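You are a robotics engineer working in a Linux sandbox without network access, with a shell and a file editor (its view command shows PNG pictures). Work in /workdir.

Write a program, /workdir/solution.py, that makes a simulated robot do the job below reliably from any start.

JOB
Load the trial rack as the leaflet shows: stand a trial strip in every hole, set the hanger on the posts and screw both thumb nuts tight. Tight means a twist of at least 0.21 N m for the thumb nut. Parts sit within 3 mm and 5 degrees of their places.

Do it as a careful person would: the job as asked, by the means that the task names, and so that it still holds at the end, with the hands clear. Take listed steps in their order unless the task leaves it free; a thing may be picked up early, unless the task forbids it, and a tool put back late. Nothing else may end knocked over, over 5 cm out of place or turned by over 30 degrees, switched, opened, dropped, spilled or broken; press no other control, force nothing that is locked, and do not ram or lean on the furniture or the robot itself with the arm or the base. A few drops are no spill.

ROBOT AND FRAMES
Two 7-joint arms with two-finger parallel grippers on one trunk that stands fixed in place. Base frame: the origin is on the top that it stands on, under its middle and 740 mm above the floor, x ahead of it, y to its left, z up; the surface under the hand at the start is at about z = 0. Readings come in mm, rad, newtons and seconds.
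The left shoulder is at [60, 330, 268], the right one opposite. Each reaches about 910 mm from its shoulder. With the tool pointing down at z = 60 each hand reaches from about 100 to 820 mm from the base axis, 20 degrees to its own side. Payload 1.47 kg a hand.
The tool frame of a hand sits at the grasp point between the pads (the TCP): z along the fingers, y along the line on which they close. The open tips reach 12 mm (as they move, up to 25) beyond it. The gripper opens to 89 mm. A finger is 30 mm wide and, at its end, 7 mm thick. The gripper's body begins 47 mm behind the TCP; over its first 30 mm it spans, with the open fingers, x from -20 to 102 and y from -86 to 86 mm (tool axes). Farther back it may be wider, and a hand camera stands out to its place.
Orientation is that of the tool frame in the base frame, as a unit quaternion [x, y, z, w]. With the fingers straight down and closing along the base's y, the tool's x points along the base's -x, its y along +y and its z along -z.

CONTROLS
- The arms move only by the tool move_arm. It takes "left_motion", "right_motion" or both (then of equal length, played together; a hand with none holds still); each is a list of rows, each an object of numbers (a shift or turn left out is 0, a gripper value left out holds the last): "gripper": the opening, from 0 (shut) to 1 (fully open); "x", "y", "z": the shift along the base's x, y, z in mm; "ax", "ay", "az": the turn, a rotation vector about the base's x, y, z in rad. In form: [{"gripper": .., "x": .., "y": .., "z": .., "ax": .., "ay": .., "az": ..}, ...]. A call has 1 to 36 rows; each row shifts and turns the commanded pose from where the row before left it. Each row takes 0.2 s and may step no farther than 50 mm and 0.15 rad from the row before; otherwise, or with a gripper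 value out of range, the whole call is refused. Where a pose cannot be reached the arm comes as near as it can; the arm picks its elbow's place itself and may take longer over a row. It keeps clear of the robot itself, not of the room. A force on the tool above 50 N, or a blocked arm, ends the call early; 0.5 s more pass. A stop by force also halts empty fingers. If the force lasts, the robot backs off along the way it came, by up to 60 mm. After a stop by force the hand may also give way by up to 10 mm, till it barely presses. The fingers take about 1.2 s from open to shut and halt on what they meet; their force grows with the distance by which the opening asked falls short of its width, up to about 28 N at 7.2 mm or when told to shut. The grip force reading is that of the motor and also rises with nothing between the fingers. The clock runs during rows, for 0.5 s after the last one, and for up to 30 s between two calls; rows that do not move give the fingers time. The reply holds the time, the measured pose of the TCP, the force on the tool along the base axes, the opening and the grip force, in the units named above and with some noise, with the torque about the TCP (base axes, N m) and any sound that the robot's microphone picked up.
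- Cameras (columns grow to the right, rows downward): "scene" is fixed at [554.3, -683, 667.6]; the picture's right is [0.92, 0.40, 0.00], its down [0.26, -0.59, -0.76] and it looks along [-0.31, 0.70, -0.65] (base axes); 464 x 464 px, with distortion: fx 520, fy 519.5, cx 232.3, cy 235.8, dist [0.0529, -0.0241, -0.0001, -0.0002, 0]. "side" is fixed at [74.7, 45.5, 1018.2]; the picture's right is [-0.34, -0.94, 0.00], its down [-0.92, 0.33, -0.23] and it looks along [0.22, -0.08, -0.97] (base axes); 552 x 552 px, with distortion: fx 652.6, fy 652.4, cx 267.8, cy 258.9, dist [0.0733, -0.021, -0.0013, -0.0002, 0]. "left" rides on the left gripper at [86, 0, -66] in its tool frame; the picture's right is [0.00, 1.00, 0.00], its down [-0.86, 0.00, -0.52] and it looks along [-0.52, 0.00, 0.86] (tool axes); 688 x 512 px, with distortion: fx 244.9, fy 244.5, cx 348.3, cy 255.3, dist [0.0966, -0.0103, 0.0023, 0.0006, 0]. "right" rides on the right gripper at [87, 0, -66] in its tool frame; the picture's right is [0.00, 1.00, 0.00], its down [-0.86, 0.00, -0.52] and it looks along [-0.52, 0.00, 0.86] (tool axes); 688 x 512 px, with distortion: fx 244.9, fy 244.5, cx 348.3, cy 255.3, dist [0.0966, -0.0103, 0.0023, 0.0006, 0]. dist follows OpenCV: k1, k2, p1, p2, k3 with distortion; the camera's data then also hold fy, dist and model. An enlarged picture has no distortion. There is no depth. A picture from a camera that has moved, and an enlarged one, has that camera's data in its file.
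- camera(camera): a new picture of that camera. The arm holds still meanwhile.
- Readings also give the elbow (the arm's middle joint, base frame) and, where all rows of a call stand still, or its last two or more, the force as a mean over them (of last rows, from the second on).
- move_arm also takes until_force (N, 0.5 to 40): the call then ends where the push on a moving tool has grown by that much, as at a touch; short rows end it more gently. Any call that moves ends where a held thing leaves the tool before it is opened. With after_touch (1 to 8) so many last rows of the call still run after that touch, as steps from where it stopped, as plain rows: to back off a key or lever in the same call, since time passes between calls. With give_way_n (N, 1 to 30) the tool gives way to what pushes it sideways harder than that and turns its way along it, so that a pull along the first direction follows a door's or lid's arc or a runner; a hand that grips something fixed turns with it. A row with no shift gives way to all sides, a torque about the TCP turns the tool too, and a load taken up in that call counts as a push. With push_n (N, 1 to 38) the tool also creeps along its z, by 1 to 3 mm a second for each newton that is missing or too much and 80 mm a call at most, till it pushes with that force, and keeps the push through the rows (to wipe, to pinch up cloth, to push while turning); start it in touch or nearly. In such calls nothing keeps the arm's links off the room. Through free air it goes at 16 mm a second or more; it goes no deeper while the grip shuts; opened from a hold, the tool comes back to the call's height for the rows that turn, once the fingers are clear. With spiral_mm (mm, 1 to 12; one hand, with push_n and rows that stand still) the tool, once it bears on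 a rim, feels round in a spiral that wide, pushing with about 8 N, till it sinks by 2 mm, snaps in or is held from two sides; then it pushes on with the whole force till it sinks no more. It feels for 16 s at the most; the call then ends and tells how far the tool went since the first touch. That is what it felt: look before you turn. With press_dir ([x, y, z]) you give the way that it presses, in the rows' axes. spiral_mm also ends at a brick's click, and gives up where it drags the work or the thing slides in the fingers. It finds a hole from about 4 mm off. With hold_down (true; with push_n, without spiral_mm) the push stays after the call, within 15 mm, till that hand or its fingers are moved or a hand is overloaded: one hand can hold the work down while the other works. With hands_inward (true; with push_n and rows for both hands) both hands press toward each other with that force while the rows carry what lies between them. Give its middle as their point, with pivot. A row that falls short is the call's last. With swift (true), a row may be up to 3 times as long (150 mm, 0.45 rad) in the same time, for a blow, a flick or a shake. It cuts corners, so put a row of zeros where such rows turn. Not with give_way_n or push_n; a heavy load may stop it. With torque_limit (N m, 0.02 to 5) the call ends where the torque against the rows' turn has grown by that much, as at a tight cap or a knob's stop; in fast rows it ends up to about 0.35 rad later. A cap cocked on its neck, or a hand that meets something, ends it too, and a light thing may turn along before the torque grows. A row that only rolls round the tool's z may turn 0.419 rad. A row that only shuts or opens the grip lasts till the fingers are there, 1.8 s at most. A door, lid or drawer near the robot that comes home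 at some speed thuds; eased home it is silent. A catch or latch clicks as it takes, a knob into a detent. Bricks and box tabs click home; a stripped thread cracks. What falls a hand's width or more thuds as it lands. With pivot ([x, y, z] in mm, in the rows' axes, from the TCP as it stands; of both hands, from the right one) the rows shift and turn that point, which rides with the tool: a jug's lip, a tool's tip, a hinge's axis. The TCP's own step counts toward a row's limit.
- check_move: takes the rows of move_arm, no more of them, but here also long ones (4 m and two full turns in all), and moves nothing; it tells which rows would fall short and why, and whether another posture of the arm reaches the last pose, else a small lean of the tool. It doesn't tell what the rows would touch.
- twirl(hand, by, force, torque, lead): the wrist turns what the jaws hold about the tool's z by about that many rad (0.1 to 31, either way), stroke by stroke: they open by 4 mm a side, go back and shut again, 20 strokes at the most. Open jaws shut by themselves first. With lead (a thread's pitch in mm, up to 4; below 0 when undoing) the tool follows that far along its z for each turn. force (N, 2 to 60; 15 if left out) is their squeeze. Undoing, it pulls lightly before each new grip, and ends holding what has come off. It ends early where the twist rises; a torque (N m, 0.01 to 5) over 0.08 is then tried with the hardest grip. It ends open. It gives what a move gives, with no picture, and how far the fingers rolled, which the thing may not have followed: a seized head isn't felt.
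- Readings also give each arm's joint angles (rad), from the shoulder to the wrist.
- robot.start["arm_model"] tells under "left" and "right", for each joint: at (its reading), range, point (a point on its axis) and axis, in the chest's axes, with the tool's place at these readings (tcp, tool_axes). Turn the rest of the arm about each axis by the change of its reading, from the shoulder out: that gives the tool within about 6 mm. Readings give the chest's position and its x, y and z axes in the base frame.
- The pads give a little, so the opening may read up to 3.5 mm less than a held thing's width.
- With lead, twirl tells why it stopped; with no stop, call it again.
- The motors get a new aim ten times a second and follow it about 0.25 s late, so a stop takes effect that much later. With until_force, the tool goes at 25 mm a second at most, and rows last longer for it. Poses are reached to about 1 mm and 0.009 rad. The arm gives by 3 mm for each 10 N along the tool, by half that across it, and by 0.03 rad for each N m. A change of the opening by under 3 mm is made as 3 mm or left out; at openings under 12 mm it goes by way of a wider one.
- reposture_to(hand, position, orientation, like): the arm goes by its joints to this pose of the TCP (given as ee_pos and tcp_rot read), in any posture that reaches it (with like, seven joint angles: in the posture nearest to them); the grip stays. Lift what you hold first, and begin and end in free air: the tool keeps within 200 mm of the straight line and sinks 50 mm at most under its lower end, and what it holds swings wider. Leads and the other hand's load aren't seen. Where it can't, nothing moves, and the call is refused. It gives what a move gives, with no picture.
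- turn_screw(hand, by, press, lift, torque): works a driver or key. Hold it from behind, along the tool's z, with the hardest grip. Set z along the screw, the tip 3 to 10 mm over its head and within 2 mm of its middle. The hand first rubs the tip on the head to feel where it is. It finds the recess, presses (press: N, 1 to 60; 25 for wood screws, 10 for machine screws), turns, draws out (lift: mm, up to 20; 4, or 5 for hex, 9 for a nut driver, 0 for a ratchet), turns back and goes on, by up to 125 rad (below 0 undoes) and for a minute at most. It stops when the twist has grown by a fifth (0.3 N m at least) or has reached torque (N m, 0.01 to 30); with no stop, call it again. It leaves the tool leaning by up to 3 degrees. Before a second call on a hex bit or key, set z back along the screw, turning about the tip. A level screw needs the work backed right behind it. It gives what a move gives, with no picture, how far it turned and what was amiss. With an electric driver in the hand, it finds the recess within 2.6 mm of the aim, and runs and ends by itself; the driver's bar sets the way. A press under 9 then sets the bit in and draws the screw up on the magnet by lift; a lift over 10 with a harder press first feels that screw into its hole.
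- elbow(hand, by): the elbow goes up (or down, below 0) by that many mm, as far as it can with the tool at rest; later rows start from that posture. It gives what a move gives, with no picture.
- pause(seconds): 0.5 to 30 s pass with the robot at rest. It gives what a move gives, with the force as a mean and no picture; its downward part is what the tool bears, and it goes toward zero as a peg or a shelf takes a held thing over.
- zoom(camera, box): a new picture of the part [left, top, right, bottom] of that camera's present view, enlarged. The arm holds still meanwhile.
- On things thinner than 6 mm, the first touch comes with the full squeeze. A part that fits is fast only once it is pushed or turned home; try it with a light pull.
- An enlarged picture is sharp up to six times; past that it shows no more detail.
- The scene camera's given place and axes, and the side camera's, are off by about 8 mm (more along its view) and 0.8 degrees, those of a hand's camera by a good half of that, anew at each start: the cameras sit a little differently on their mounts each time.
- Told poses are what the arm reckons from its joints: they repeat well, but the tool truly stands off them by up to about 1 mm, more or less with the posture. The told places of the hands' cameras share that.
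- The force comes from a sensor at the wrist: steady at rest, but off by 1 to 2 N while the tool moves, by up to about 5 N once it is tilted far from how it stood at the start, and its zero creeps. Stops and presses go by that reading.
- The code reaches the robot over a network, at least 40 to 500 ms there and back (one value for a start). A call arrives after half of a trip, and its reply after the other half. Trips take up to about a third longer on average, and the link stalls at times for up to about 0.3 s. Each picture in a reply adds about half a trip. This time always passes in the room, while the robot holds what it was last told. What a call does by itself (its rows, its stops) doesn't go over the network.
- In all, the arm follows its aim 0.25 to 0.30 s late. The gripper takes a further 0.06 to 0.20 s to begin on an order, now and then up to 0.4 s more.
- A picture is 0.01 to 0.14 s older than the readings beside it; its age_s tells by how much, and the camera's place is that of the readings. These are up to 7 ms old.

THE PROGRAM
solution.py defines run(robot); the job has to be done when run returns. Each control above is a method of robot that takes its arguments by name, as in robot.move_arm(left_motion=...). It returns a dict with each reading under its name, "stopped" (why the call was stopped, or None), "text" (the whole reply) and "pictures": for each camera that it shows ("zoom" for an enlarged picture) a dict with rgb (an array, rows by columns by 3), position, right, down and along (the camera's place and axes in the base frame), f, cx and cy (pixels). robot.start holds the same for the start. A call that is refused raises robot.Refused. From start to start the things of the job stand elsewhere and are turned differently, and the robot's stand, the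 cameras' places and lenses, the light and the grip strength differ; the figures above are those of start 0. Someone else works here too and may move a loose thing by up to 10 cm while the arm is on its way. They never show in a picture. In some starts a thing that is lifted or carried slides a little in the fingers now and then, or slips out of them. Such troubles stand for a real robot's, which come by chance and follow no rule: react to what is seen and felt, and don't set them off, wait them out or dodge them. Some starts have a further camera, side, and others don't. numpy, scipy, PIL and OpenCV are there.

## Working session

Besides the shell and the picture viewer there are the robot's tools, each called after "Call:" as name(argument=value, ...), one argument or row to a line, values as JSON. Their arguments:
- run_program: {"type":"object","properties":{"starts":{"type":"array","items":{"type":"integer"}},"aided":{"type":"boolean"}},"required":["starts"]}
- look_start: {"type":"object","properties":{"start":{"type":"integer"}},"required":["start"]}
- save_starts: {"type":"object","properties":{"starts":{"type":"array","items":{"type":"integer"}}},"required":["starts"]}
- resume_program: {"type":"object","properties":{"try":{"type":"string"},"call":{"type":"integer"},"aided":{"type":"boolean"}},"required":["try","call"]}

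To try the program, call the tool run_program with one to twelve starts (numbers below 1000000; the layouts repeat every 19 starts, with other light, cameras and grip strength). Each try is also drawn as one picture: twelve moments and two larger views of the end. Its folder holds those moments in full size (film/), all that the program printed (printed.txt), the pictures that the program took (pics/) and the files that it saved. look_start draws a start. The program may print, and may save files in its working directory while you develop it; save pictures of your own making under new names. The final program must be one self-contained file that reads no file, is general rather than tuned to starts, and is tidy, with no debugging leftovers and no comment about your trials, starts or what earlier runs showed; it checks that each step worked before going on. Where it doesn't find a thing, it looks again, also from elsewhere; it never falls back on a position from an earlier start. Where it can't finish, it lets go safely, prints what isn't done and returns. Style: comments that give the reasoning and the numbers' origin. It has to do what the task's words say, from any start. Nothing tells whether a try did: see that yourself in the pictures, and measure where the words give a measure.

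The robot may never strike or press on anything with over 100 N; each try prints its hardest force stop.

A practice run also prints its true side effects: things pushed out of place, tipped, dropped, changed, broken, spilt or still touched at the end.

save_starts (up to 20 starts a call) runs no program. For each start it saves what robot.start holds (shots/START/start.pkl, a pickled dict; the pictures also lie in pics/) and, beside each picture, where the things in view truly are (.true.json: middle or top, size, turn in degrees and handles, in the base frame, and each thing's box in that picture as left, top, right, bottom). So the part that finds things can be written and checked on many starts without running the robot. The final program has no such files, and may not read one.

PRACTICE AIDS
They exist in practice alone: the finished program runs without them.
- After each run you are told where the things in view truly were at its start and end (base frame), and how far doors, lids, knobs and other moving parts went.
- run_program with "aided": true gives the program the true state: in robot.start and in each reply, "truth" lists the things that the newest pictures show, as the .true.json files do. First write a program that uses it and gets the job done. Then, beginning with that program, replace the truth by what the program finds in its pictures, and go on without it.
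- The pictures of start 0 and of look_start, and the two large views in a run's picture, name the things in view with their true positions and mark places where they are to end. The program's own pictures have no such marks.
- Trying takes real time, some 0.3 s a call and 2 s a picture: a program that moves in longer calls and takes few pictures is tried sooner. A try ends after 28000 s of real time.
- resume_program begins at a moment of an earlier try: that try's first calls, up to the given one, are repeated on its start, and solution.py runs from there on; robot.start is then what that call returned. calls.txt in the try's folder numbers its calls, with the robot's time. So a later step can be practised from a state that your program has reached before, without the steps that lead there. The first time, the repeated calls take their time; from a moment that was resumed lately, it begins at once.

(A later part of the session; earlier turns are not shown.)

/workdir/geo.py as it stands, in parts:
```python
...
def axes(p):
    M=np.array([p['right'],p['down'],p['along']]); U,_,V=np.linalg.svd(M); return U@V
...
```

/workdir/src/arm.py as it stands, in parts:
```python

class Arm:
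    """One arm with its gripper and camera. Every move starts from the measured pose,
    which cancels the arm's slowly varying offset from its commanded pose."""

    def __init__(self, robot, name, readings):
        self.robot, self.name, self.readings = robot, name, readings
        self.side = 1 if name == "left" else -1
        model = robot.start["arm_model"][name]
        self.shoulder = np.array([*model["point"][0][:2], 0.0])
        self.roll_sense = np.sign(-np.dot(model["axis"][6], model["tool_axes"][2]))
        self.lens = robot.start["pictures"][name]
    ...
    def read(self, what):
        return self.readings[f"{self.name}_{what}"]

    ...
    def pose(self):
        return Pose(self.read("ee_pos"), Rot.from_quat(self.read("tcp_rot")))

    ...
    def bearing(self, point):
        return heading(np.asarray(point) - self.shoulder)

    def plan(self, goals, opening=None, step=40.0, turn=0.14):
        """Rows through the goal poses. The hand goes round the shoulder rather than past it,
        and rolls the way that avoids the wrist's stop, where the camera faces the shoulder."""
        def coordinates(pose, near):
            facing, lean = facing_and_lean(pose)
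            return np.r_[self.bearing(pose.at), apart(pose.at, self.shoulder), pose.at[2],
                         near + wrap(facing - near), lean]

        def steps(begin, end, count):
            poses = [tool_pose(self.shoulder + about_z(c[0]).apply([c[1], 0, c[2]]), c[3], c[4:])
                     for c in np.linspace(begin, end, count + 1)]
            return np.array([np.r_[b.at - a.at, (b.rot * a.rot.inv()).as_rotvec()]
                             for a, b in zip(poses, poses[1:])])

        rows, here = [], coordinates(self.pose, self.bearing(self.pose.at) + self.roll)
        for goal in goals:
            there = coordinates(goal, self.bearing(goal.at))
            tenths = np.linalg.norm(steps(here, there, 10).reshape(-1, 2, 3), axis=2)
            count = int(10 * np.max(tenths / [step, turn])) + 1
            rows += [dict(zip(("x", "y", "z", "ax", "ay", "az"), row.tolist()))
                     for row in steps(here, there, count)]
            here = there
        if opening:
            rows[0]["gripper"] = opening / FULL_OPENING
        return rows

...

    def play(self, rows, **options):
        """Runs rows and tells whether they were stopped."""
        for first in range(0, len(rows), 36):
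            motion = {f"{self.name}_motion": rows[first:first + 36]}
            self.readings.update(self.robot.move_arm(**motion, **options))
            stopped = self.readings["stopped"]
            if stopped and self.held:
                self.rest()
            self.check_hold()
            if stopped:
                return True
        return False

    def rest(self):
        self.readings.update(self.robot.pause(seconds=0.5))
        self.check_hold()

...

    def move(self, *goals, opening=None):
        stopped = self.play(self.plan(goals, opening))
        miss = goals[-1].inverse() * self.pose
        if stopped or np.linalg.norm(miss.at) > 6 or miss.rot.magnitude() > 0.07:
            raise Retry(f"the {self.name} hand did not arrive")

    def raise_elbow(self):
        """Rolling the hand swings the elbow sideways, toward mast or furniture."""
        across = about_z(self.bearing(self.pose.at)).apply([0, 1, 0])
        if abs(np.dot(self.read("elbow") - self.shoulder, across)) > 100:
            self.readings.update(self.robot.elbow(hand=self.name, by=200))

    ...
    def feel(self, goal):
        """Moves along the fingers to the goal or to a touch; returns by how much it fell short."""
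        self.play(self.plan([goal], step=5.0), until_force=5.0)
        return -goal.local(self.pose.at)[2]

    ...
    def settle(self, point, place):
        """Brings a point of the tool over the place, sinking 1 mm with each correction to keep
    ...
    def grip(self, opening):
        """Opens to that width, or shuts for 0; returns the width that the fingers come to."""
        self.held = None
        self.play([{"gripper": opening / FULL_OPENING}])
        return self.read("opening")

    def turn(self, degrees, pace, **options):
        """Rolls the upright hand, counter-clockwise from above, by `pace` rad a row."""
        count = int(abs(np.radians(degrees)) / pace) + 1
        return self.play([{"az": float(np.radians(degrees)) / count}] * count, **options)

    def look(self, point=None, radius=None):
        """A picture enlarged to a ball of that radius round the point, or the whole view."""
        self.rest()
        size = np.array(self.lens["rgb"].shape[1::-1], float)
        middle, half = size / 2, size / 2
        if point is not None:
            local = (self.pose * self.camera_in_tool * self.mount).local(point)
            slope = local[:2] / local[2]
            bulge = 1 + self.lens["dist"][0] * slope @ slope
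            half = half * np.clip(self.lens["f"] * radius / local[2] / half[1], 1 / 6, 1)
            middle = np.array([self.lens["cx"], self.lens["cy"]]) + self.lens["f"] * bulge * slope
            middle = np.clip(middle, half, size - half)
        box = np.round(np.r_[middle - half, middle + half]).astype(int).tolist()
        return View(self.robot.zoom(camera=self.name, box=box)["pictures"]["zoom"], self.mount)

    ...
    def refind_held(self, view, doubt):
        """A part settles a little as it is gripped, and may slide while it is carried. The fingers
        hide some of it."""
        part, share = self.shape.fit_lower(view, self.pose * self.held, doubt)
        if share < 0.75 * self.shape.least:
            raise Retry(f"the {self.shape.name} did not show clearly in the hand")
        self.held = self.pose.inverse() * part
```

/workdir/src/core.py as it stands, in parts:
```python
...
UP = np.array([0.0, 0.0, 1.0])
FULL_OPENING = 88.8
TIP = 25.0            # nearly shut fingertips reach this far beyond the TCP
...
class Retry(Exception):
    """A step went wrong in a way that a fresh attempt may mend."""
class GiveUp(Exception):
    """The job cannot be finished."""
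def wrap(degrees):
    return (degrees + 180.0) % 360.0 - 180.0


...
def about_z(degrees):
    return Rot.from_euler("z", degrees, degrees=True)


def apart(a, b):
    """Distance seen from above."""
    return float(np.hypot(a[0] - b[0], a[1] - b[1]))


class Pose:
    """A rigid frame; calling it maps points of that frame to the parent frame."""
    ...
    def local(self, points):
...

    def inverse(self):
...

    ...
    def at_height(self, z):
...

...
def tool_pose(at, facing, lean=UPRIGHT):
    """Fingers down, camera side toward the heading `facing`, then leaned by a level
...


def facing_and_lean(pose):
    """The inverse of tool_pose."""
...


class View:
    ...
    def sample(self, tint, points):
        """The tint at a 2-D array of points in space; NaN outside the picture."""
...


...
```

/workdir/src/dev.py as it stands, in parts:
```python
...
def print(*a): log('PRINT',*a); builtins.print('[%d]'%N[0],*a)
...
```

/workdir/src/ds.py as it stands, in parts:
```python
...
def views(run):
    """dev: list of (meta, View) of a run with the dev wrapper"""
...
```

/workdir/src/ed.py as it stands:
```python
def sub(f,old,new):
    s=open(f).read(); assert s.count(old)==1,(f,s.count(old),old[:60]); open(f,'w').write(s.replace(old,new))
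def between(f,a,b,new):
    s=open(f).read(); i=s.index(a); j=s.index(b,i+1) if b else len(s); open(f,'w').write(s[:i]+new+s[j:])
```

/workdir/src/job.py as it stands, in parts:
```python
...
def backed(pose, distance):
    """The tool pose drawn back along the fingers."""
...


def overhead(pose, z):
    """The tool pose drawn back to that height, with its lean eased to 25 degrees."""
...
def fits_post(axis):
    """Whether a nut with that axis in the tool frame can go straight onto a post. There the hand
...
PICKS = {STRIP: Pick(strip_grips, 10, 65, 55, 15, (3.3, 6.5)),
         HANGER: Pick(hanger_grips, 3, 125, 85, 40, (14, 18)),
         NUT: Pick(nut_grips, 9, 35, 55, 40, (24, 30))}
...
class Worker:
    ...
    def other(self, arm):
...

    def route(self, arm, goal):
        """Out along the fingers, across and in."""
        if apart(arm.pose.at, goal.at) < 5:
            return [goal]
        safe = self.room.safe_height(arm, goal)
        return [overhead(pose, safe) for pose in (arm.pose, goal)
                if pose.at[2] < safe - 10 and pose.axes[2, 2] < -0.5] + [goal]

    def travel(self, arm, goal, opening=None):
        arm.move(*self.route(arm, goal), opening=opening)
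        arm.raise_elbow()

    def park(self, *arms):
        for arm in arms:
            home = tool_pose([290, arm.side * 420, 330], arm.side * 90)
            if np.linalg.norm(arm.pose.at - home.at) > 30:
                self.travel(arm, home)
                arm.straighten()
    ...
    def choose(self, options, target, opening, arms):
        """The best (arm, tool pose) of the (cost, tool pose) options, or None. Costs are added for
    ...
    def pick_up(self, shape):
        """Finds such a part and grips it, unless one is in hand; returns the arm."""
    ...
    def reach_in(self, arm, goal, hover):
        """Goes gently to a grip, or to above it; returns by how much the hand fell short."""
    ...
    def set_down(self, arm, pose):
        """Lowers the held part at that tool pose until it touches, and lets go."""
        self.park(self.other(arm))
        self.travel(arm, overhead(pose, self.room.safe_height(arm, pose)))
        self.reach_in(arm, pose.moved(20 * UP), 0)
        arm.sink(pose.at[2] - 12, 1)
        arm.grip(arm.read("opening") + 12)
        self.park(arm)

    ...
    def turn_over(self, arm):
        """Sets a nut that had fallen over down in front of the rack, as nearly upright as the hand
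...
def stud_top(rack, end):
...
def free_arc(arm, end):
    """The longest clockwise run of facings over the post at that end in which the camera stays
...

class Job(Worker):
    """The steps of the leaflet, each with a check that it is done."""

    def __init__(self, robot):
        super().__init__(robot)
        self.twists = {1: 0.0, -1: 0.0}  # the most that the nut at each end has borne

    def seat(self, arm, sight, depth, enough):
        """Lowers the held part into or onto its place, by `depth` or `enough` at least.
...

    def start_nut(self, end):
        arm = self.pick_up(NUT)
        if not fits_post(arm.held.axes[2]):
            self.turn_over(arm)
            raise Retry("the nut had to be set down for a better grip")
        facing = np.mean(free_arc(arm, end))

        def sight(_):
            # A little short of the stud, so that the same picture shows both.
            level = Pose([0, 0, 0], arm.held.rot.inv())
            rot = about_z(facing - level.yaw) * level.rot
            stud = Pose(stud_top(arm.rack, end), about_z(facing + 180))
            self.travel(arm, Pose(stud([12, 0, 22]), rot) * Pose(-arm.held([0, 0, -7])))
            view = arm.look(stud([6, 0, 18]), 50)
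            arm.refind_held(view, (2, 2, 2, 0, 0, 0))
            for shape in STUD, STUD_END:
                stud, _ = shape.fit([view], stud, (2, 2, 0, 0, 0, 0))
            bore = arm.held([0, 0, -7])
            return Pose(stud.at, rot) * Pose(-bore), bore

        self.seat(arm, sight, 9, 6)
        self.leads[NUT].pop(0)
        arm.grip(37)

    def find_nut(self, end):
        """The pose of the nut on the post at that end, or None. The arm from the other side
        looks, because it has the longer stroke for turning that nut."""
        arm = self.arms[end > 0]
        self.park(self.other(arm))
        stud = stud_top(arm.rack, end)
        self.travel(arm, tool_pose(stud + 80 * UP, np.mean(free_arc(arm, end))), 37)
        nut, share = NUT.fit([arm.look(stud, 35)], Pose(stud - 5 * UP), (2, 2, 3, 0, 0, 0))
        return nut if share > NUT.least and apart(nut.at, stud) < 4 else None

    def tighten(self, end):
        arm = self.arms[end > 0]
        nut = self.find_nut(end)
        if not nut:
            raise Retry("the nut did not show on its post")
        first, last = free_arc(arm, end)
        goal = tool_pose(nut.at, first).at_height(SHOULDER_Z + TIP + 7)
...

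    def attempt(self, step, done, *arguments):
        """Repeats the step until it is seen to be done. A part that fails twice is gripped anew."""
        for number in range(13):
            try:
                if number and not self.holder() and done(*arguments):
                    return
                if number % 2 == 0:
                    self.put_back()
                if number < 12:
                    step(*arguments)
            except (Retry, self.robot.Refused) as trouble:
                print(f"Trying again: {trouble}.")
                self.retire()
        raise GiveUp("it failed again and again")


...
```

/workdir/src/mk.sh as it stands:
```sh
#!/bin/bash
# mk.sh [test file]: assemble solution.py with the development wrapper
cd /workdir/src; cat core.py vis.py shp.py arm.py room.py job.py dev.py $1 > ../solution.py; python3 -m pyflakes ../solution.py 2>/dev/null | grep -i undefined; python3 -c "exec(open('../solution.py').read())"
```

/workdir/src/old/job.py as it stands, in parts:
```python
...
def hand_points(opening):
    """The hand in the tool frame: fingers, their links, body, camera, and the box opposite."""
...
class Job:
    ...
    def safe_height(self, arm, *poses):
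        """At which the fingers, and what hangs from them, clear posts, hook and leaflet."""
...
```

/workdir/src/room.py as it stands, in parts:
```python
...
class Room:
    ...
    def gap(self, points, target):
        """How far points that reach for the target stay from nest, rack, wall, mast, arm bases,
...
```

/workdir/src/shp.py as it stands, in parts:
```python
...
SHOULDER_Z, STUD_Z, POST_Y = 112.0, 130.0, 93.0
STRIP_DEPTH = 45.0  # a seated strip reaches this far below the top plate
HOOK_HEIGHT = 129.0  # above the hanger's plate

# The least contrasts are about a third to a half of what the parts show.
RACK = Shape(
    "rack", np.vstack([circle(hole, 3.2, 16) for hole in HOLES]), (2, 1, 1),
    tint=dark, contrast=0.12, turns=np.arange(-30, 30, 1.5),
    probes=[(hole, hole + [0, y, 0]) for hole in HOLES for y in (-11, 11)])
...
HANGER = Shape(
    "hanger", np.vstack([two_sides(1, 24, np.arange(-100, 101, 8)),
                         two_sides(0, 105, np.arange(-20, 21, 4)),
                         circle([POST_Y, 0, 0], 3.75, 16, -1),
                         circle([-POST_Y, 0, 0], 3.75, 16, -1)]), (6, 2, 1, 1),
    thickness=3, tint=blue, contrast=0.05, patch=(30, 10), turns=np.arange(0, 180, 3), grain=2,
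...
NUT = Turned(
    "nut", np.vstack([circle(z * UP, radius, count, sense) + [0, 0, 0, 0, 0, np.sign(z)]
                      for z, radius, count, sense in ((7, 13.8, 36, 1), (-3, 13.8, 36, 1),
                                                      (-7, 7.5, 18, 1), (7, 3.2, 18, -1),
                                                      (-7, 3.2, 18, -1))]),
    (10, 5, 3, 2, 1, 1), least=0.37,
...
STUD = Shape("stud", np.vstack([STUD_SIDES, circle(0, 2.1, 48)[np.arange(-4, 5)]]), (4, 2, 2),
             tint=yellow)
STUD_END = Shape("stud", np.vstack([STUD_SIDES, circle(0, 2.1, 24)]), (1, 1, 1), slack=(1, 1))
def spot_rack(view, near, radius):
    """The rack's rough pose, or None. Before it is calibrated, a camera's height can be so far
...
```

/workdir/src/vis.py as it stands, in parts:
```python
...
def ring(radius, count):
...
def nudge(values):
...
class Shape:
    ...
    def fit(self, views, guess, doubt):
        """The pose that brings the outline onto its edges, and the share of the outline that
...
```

```bash
cd /workdir/src; cat > e2.py <<'E'
from ed import *
between('arm.py',"    def plan(","    def play(",'''    def path(self, goals, step=40.0, turn=0.13):
        """Poses through the goals, at most `step` mm and `turn` rad apart. The hand goes round the
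        shoulder rather than past it, and rolls the way that avoids the wrist's stop, where the
        camera faces the shoulder."""
        def coordinates(pose, near):
            facing, lean = facing_and_lean(pose)
            return np.r_[self.bearing(pose.at), apart(pose.at, self.shoulder), pose.at[2],
                         near + wrap(facing - near), lean]

        def between(begin, end, count):
            return [tool_pose(self.shoulder + about_z(c[0]).apply([c[1], 0, c[2]]), c[3], c[4:])
                    for c in np.linspace(begin, end, count + 1)]

        poses, here = [], coordinates(self.pose, self.bearing(self.pose.at) + self.roll)
        for goal in goals:
            there = coordinates(goal, self.bearing(goal.at))
            tenths = np.linalg.norm(steps(between(here, there, 10)).reshape(-1, 2, 3), axis=2)
            poses += between(here, there, int(10 * np.max(tenths / [step, turn])) + 1)[1:]
            here = there
        return poses

    def rows(self, path, opening=None):
        rows = [dict(zip(("x", "y", "z", "ax", "ay", "az"), step.tolist()))
                for step in steps([self.pose, *path])]
        if opening:
            rows[0]["gripper"] = opening / FULL_OPENING
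        return rows

    def can_reach(self, *goals, opening=None):
        rows = self.rows(self.path(goals, 100.0, 0.5), None if self.held else opening)
        return "fall short" not in self.robot.check_move(**{f"{self.name}_motion": rows})["text"]

''')
sub('arm.py','''

class Arm:''','''

def steps(poses):
    """The shift and the turn from each pose to the next."""
    return np.array([np.r_[b.at - a.at, (b.rot * a.rot.inv()).as_rotvec()]
                     for a, b in zip(poses, poses[1:])])


def legs(rows):
    """Split into as many as one call takes."""
    return [rows[first:first + 36] for first in range(0, len(rows), 36)]


class Arm:''')
sub('arm.py','''        for first in range(0, len(rows), 36):
            motion = {f"{self.name}_motion": rows[first:first + 36]}
            self.readings.update(self.robot.move_arm(**motion, **options))
''','''        for leg in legs(rows):
            self.readings.update(self.robot.move_arm(**{f"{self.name}_motion": leg}, **options))
''')
between('arm.py',"    def move(","    def raise_elbow",'''    def move(self, *goals, opening=None):
        for leg in legs(self.path(goals)):
            stopped = self.play(self.rows(leg, opening))
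            miss = leg[-1].inverse() * self.pose
            if stopped or np.linalg.norm(miss.at) > 6 or miss.rot.magnitude() > 0.07:
                raise Retry(f"the {self.name} hand did not arrive")

''')
sub('arm.py',"self.play(self.plan([goal], step=5.0), until_force=5.0)","self.play(self.rows(self.path([goal], step=5.0)), until_force=5.0)")
sub('arm.py','''    def look(self''','''    def twist(self, limit):
        """Grips and turns clockwise, by 60 degrees at most, until the twist (N m) is over the
        limit; returns the most that it came to. The sensor is steady only at rest, so it is read
        between small steps."""
        self.rest()
        zero, most = self.read("wrist_torque")[2], 0.0
        self.grip(0)
        for _ in range(15):
            self.turn(-4, 0.03)
            most = max(most, self.read("wrist_torque")[2] - zero)
            if most > limit:
                break
        return most

    def look(self''')
between('job.py',"    def route(","    def travel(",'''    def route(self, arm, goal):
        """Out along the fingers, across and in. A nut rolls far if it falls, so it is carried
        no higher than the things in its way require."""
        if apart(arm.pose.at, goal.at) < 5:
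            return [goal]
        safe, ends = self.room.safe_height(arm, goal), (arm.pose, goal)
        if arm.held and arm.shape is NUT:
            for z in range(80, int(safe), 40):
                out, over = (overhead(pose, max(z, pose.at[2] + 30)) for pose in ends)
                across = arm.path([out, over])[len(arm.path([out])) - 1:]
                swept = np.vstack([pose(hand_points(PICKS[NUT].opening)) for pose in across])
                if self.room.gap(swept, goal.at) > 20:
                    return [out, over, goal]
        return [overhead(pose, safe) for pose in ends
                if pose.at[2] < safe - 10 and pose.axes[2, 2] < -0.5] + [goal]

''')
sub('job.py',"self.travel(arm, overhead(pose, self.room.safe_height(arm, pose)))\n        self.reach_in(arm, pose.moved","self.travel(arm, overhead(pose, pose.at[2] + 60))\n        self.reach_in(arm, pose.moved")
between('job.py',"    def start_nut(","    def attempt(",'''    def start_nut(self, end):
        """Drops a nut over the tip of the stud at that end, as far as the thread."""
        arm = self.pick_up(NUT)
        top = stud_top(arm.rack, end)
        # The nut stops a little short of the stud and above it, so that one picture shows both.
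        # The camera stays on the side away from the hook.
        level = Pose([0, 0, 0], arm.held.rot.inv())
        short = Pose([-12, 0, 22], about_z(-level.yaw) * level.rot) * Pose(-arm.held(BORE))
        poses = [Pose(top, about_z(arm.rack.yaw + end * turn)) * short for turn in range(0, 181, 15)]
        options = [(abs(wrap(pose.yaw - arm.bearing(top)) - arm.roll) / 3, pose) for pose in poses]
        choice = fits_post(arm.held.axes[2]) and self.choose(options, top, 28, [arm])
        if not choice:
            self.turn_over(arm)
            raise Retry("the nut had to be set down for a better grip")
        _, ready = choice

        def sight(_):
            self.travel(arm, ready)
            stud = Pose(top, about_z(ready.yaw + 180))
            view = arm.look(stud([6, 0, 18]), 50)
            arm.refind_held(view, (2, 2, 2, 0, 0, 0))
            for shape in STUD, STUD_END:
                stud, _ = shape.fit([view], stud, (2, 2, 0, 0, 0, 0))
            return Pose(stud.at, ready.rot) * Pose(-arm.held(BORE)), arm.held(BORE)

        self.seat(arm, sight, 9, 6)
        self.leads[NUT].pop(0)
        arm.grip(37)

    def find_nut(self, end):
        """The pose of the nut on the post at that end, or None. The arm from the other side
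        looks, because it has the longer stroke for turning that nut."""
        arm = self.arms[end > 0]
        self.park(self.other(arm))
        top = stud_top(arm.rack, end)
        self.travel(arm, tool_pose(top + 80 * UP, np.mean(free_arc(arm, end))), 37)
        view = arm.look(top, 35)
        wheel, beyond = np.median(view.sample(yellow, top + [ring(8, 12), ring(24, 12)]), axis=1)
        nut, _ = NUT.fit([view], Pose(top - 5 * UP), (2, 2, 3, 0, 0, 0))
        return nut if wheel - beyond > NUT.contrast and apart(nut.at, top) < 5 else None

    def tighten(self, end):
        """Runs the nut down in long strokes. After one that met resistance, the twist is tried."""
        arm = self.arms[end > 0]
        nut = self.find_nut(end)
        if not nut:
            raise Retry("the nut did not show on its post")
        first, last = free_arc(arm, end)
        goal = tool_pose(nut.at, first).at_height(SHOULDER_Z + TIP + 7)
        arm.move(backed(goal, 35))
        if arm.feel(goal) > 3:
            raise Retry("the fingers did not go round the nut")
        arm.settle([0, 0, 0], nut.at)
        snug = False
        for _ in range(int(14 * 360 / (first - last))):
            if snug:
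                self.twists[end], snug = arm.twist(TWIST_AIM), False
            else:
                arm.grip(0)
                snug = arm.turn(last - first, 0.15, torque_limit=0.1)
            arm.grip(37)
            if self.twists[end] >= TWIST_ENOUGH:
                return
            arm.turn((first - arm.pose.yaw + 20) % 360 - 20, 0.4)
        raise Retry("the nut did not come tight")

    def nut_tight(self, end):
        if self.twists[end] < TWIST_ENOUGH:
            return False
        nut = self.find_nut(end) or self.find_nut(end)
        if not nut or nut(BORE)[2] > SHOULDER_Z + HANGER.thickness + 3:
            raise GiveUp("the nut is tight, but it was not seen down on the hanger")
        return True

''')
sub('job.py','''class Job(Worker):''','''# In N m. The job asks for 0.21, and the sensor's noise is about 0.02.
TWIST_ENOUGH, TWIST_AIM = 0.27, 0.33


class Job(Worker):''')
sub('shp.py',"HOOK_HEIGHT = 129.0  # above the hanger's plate\n","HOOK_HEIGHT = 129.0  # above the hanger's plate\nBORE = -7 * UP  # the lower end of a nut's bore, from its middle\n")
E
python3 e2.py; grep -n "steps" job.py | head; sed -i 's/\bsteps\b/stages/g' job.py; sed -i 's/The stages of the leaflet/The steps of the leaflet/' job.py; ./mk.sh; grep -n "plan(" *.py | grep -v "^[a-z][0-9]" | head
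cat > c19.py <<'E'
from c15 import *
for r in('031_start149','031_start135'):
    for m in [m for m in views(r) if 'calibrate' in m['tag']][:12]:
        v=view(m); T=[t for t in m['truth'] if 'rack' in t['name'] and 'nest' not in t['name']][0]
        p=spot_rack(v,T['centre'],40); print(r,m['cam'],p and (p.at,RACK.fit([v],p,(5,5,8,1,1,2))[1]))
n=0
for r in('031_start150','031_start133','030_start122'):
  for m in views(r):
    if 'find_nut' in m['tag']:
        rack=nudge(m['rack']); tool=nudge(m['tool']); e=np.sign(rack.local(tool.at)[1]); top=rack([0,e*93,70]); n+=np.isnan(view(m).sample(yellow, top + [ring(8, 12), ring(27, 12)])).sum()
print(n)
E
python3 c19.py
```

```text
423:    """The steps of the leaflet, each with a check that it is done."""
510:        """Above a filled hole the colour steps by 1.3 or more within a millimetre. The blurred
639:    steps = [("finding the rack", job.survey, lambda: all(arm.rack for arm in job.arms))]
640:    steps += [(f"strip {number}", job.stand_strip, job.strip_stands, hole)
642:    steps += [("the hanger", job.set_hanger, job.hanger_sits)]
644:        steps += [(f"putting on the {name} nut", job.start_nut, job.find_nut, end),
647:        while steps:
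648:            job.attempt(*steps[0][1:])
649:            steps.pop(0)
652:        print(f"Stopped, because {reason}. Not done: {', '.join(step[0] for step in steps)}.")
031_start149 right None
031_start149 right None
031_start149 right None
031_start149 right None
031_start149 right None
031_start149 right None
031_start149 left None
031_start149 left None
031_start149 left None
031_start149 left None
031_start149 left None
031_start149 left None
031_start135 right None
031_start135 right None
031_start135 right None
031_start135 right None
031_start135 right None
031_start135 right None
031_start135 left None
031_start135 left None
031_start135 left None
031_start135 left None
031_start135 left None
031_start135 left None
0
```

```bash
cd /workdir/src; sed -i 's/the colour stages by/the colour steps by/' job.py; cat > c19.py <<'E'
from c15 import *
for r in('031_start149','031_start135'):
    L=[m for m in views(r) if 'calibrate' in m['tag']][:12]; c=nudge(L[0]['tool']).at; print(c,[(t['name'],t['centre']) for t in L[0]['truth'] if 'rack' in t['name']])
    for m in L:
        v=view(m); p=spot_rack(v,c,40); print(r,m['cam'],p and (p.at,RACK.fit([v],p,(5,5,8,1,1,2))[1]))
E
python3 c19.py; ./mk.sh
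```

```text
[ 248.1 -119.9  189.5] [('rack hanger', [140.0, -55.0, 66.0])]
031_start149 right (array([ 257.1, -123.9,   60. ]), np.float64(1.0))
031_start149 right (array([ 250.1, -127.9,   60. ]), np.float64(1.0))
031_start149 right (array([ 251.1, -123.9,   60. ]), np.float64(1.0))
031_start149 right (array([ 252.1, -126.9,   60. ]), np.float64(1.0))
031_start149 right (array([ 248.1, -120.9,   60. ]), np.float64(1.0))
031_start149 right (array([ 249.1, -118.9,   60. ]), np.float64(1.0))
031_start149 left (array([ 251.1, -121.9,   68. ]), np.float64(1.0))
031_start149 left (array([ 254.1, -120.9,   68. ]), np.float64(1.0))
031_start149 left (array([ 255.1, -125.9,   68. ]), np.float64(1.0))
031_start149 left (array([ 253.1, -122.9,   60. ]), np.float64(1.0))
031_start149 left (array([ 255.1, -121.9,   60. ]), np.float64(1.0))
031_start149 left (array([ 256.1, -119.9,   68. ]), np.float64(1.0))
[306.  -17.7 189.3] [('rack hanger', [204.0, -51.0, 66.0])]
031_start135 right (array([303. , -20.7,  60. ]), np.float64(1.0))
031_start135 right (array([304. , -19.7,  60. ]), np.float64(1.0))
031_start135 right (array([304. , -18.7,  60. ]), np.float64(1.0))
031_start135 right (array([303. , -18.7,  60. ]), np.float64(1.0))
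031_start135 right (array([305. , -18.7,  60. ]), np.float64(1.0))
031_start135 right (array([304. , -18.7,  60. ]), np.float64(1.0))
031_start135 left (array([303. , -23.7,  68. ]), np.float64(1.0))
031_start135 left (array([308. , -19.7,  68. ]), np.float64(1.0))
031_start135 left (array([305. , -24.7,  60. ]), np.float64(1.0))
031_start135 left (array([306. , -19.7,  60. ]), np.float64(1.0))
031_start135 left (array([305. , -15.7,  60. ]), np.float64(1.0))
031_start135 left (array([304. , -16.7,  60. ]), np.float64(1.0))
```

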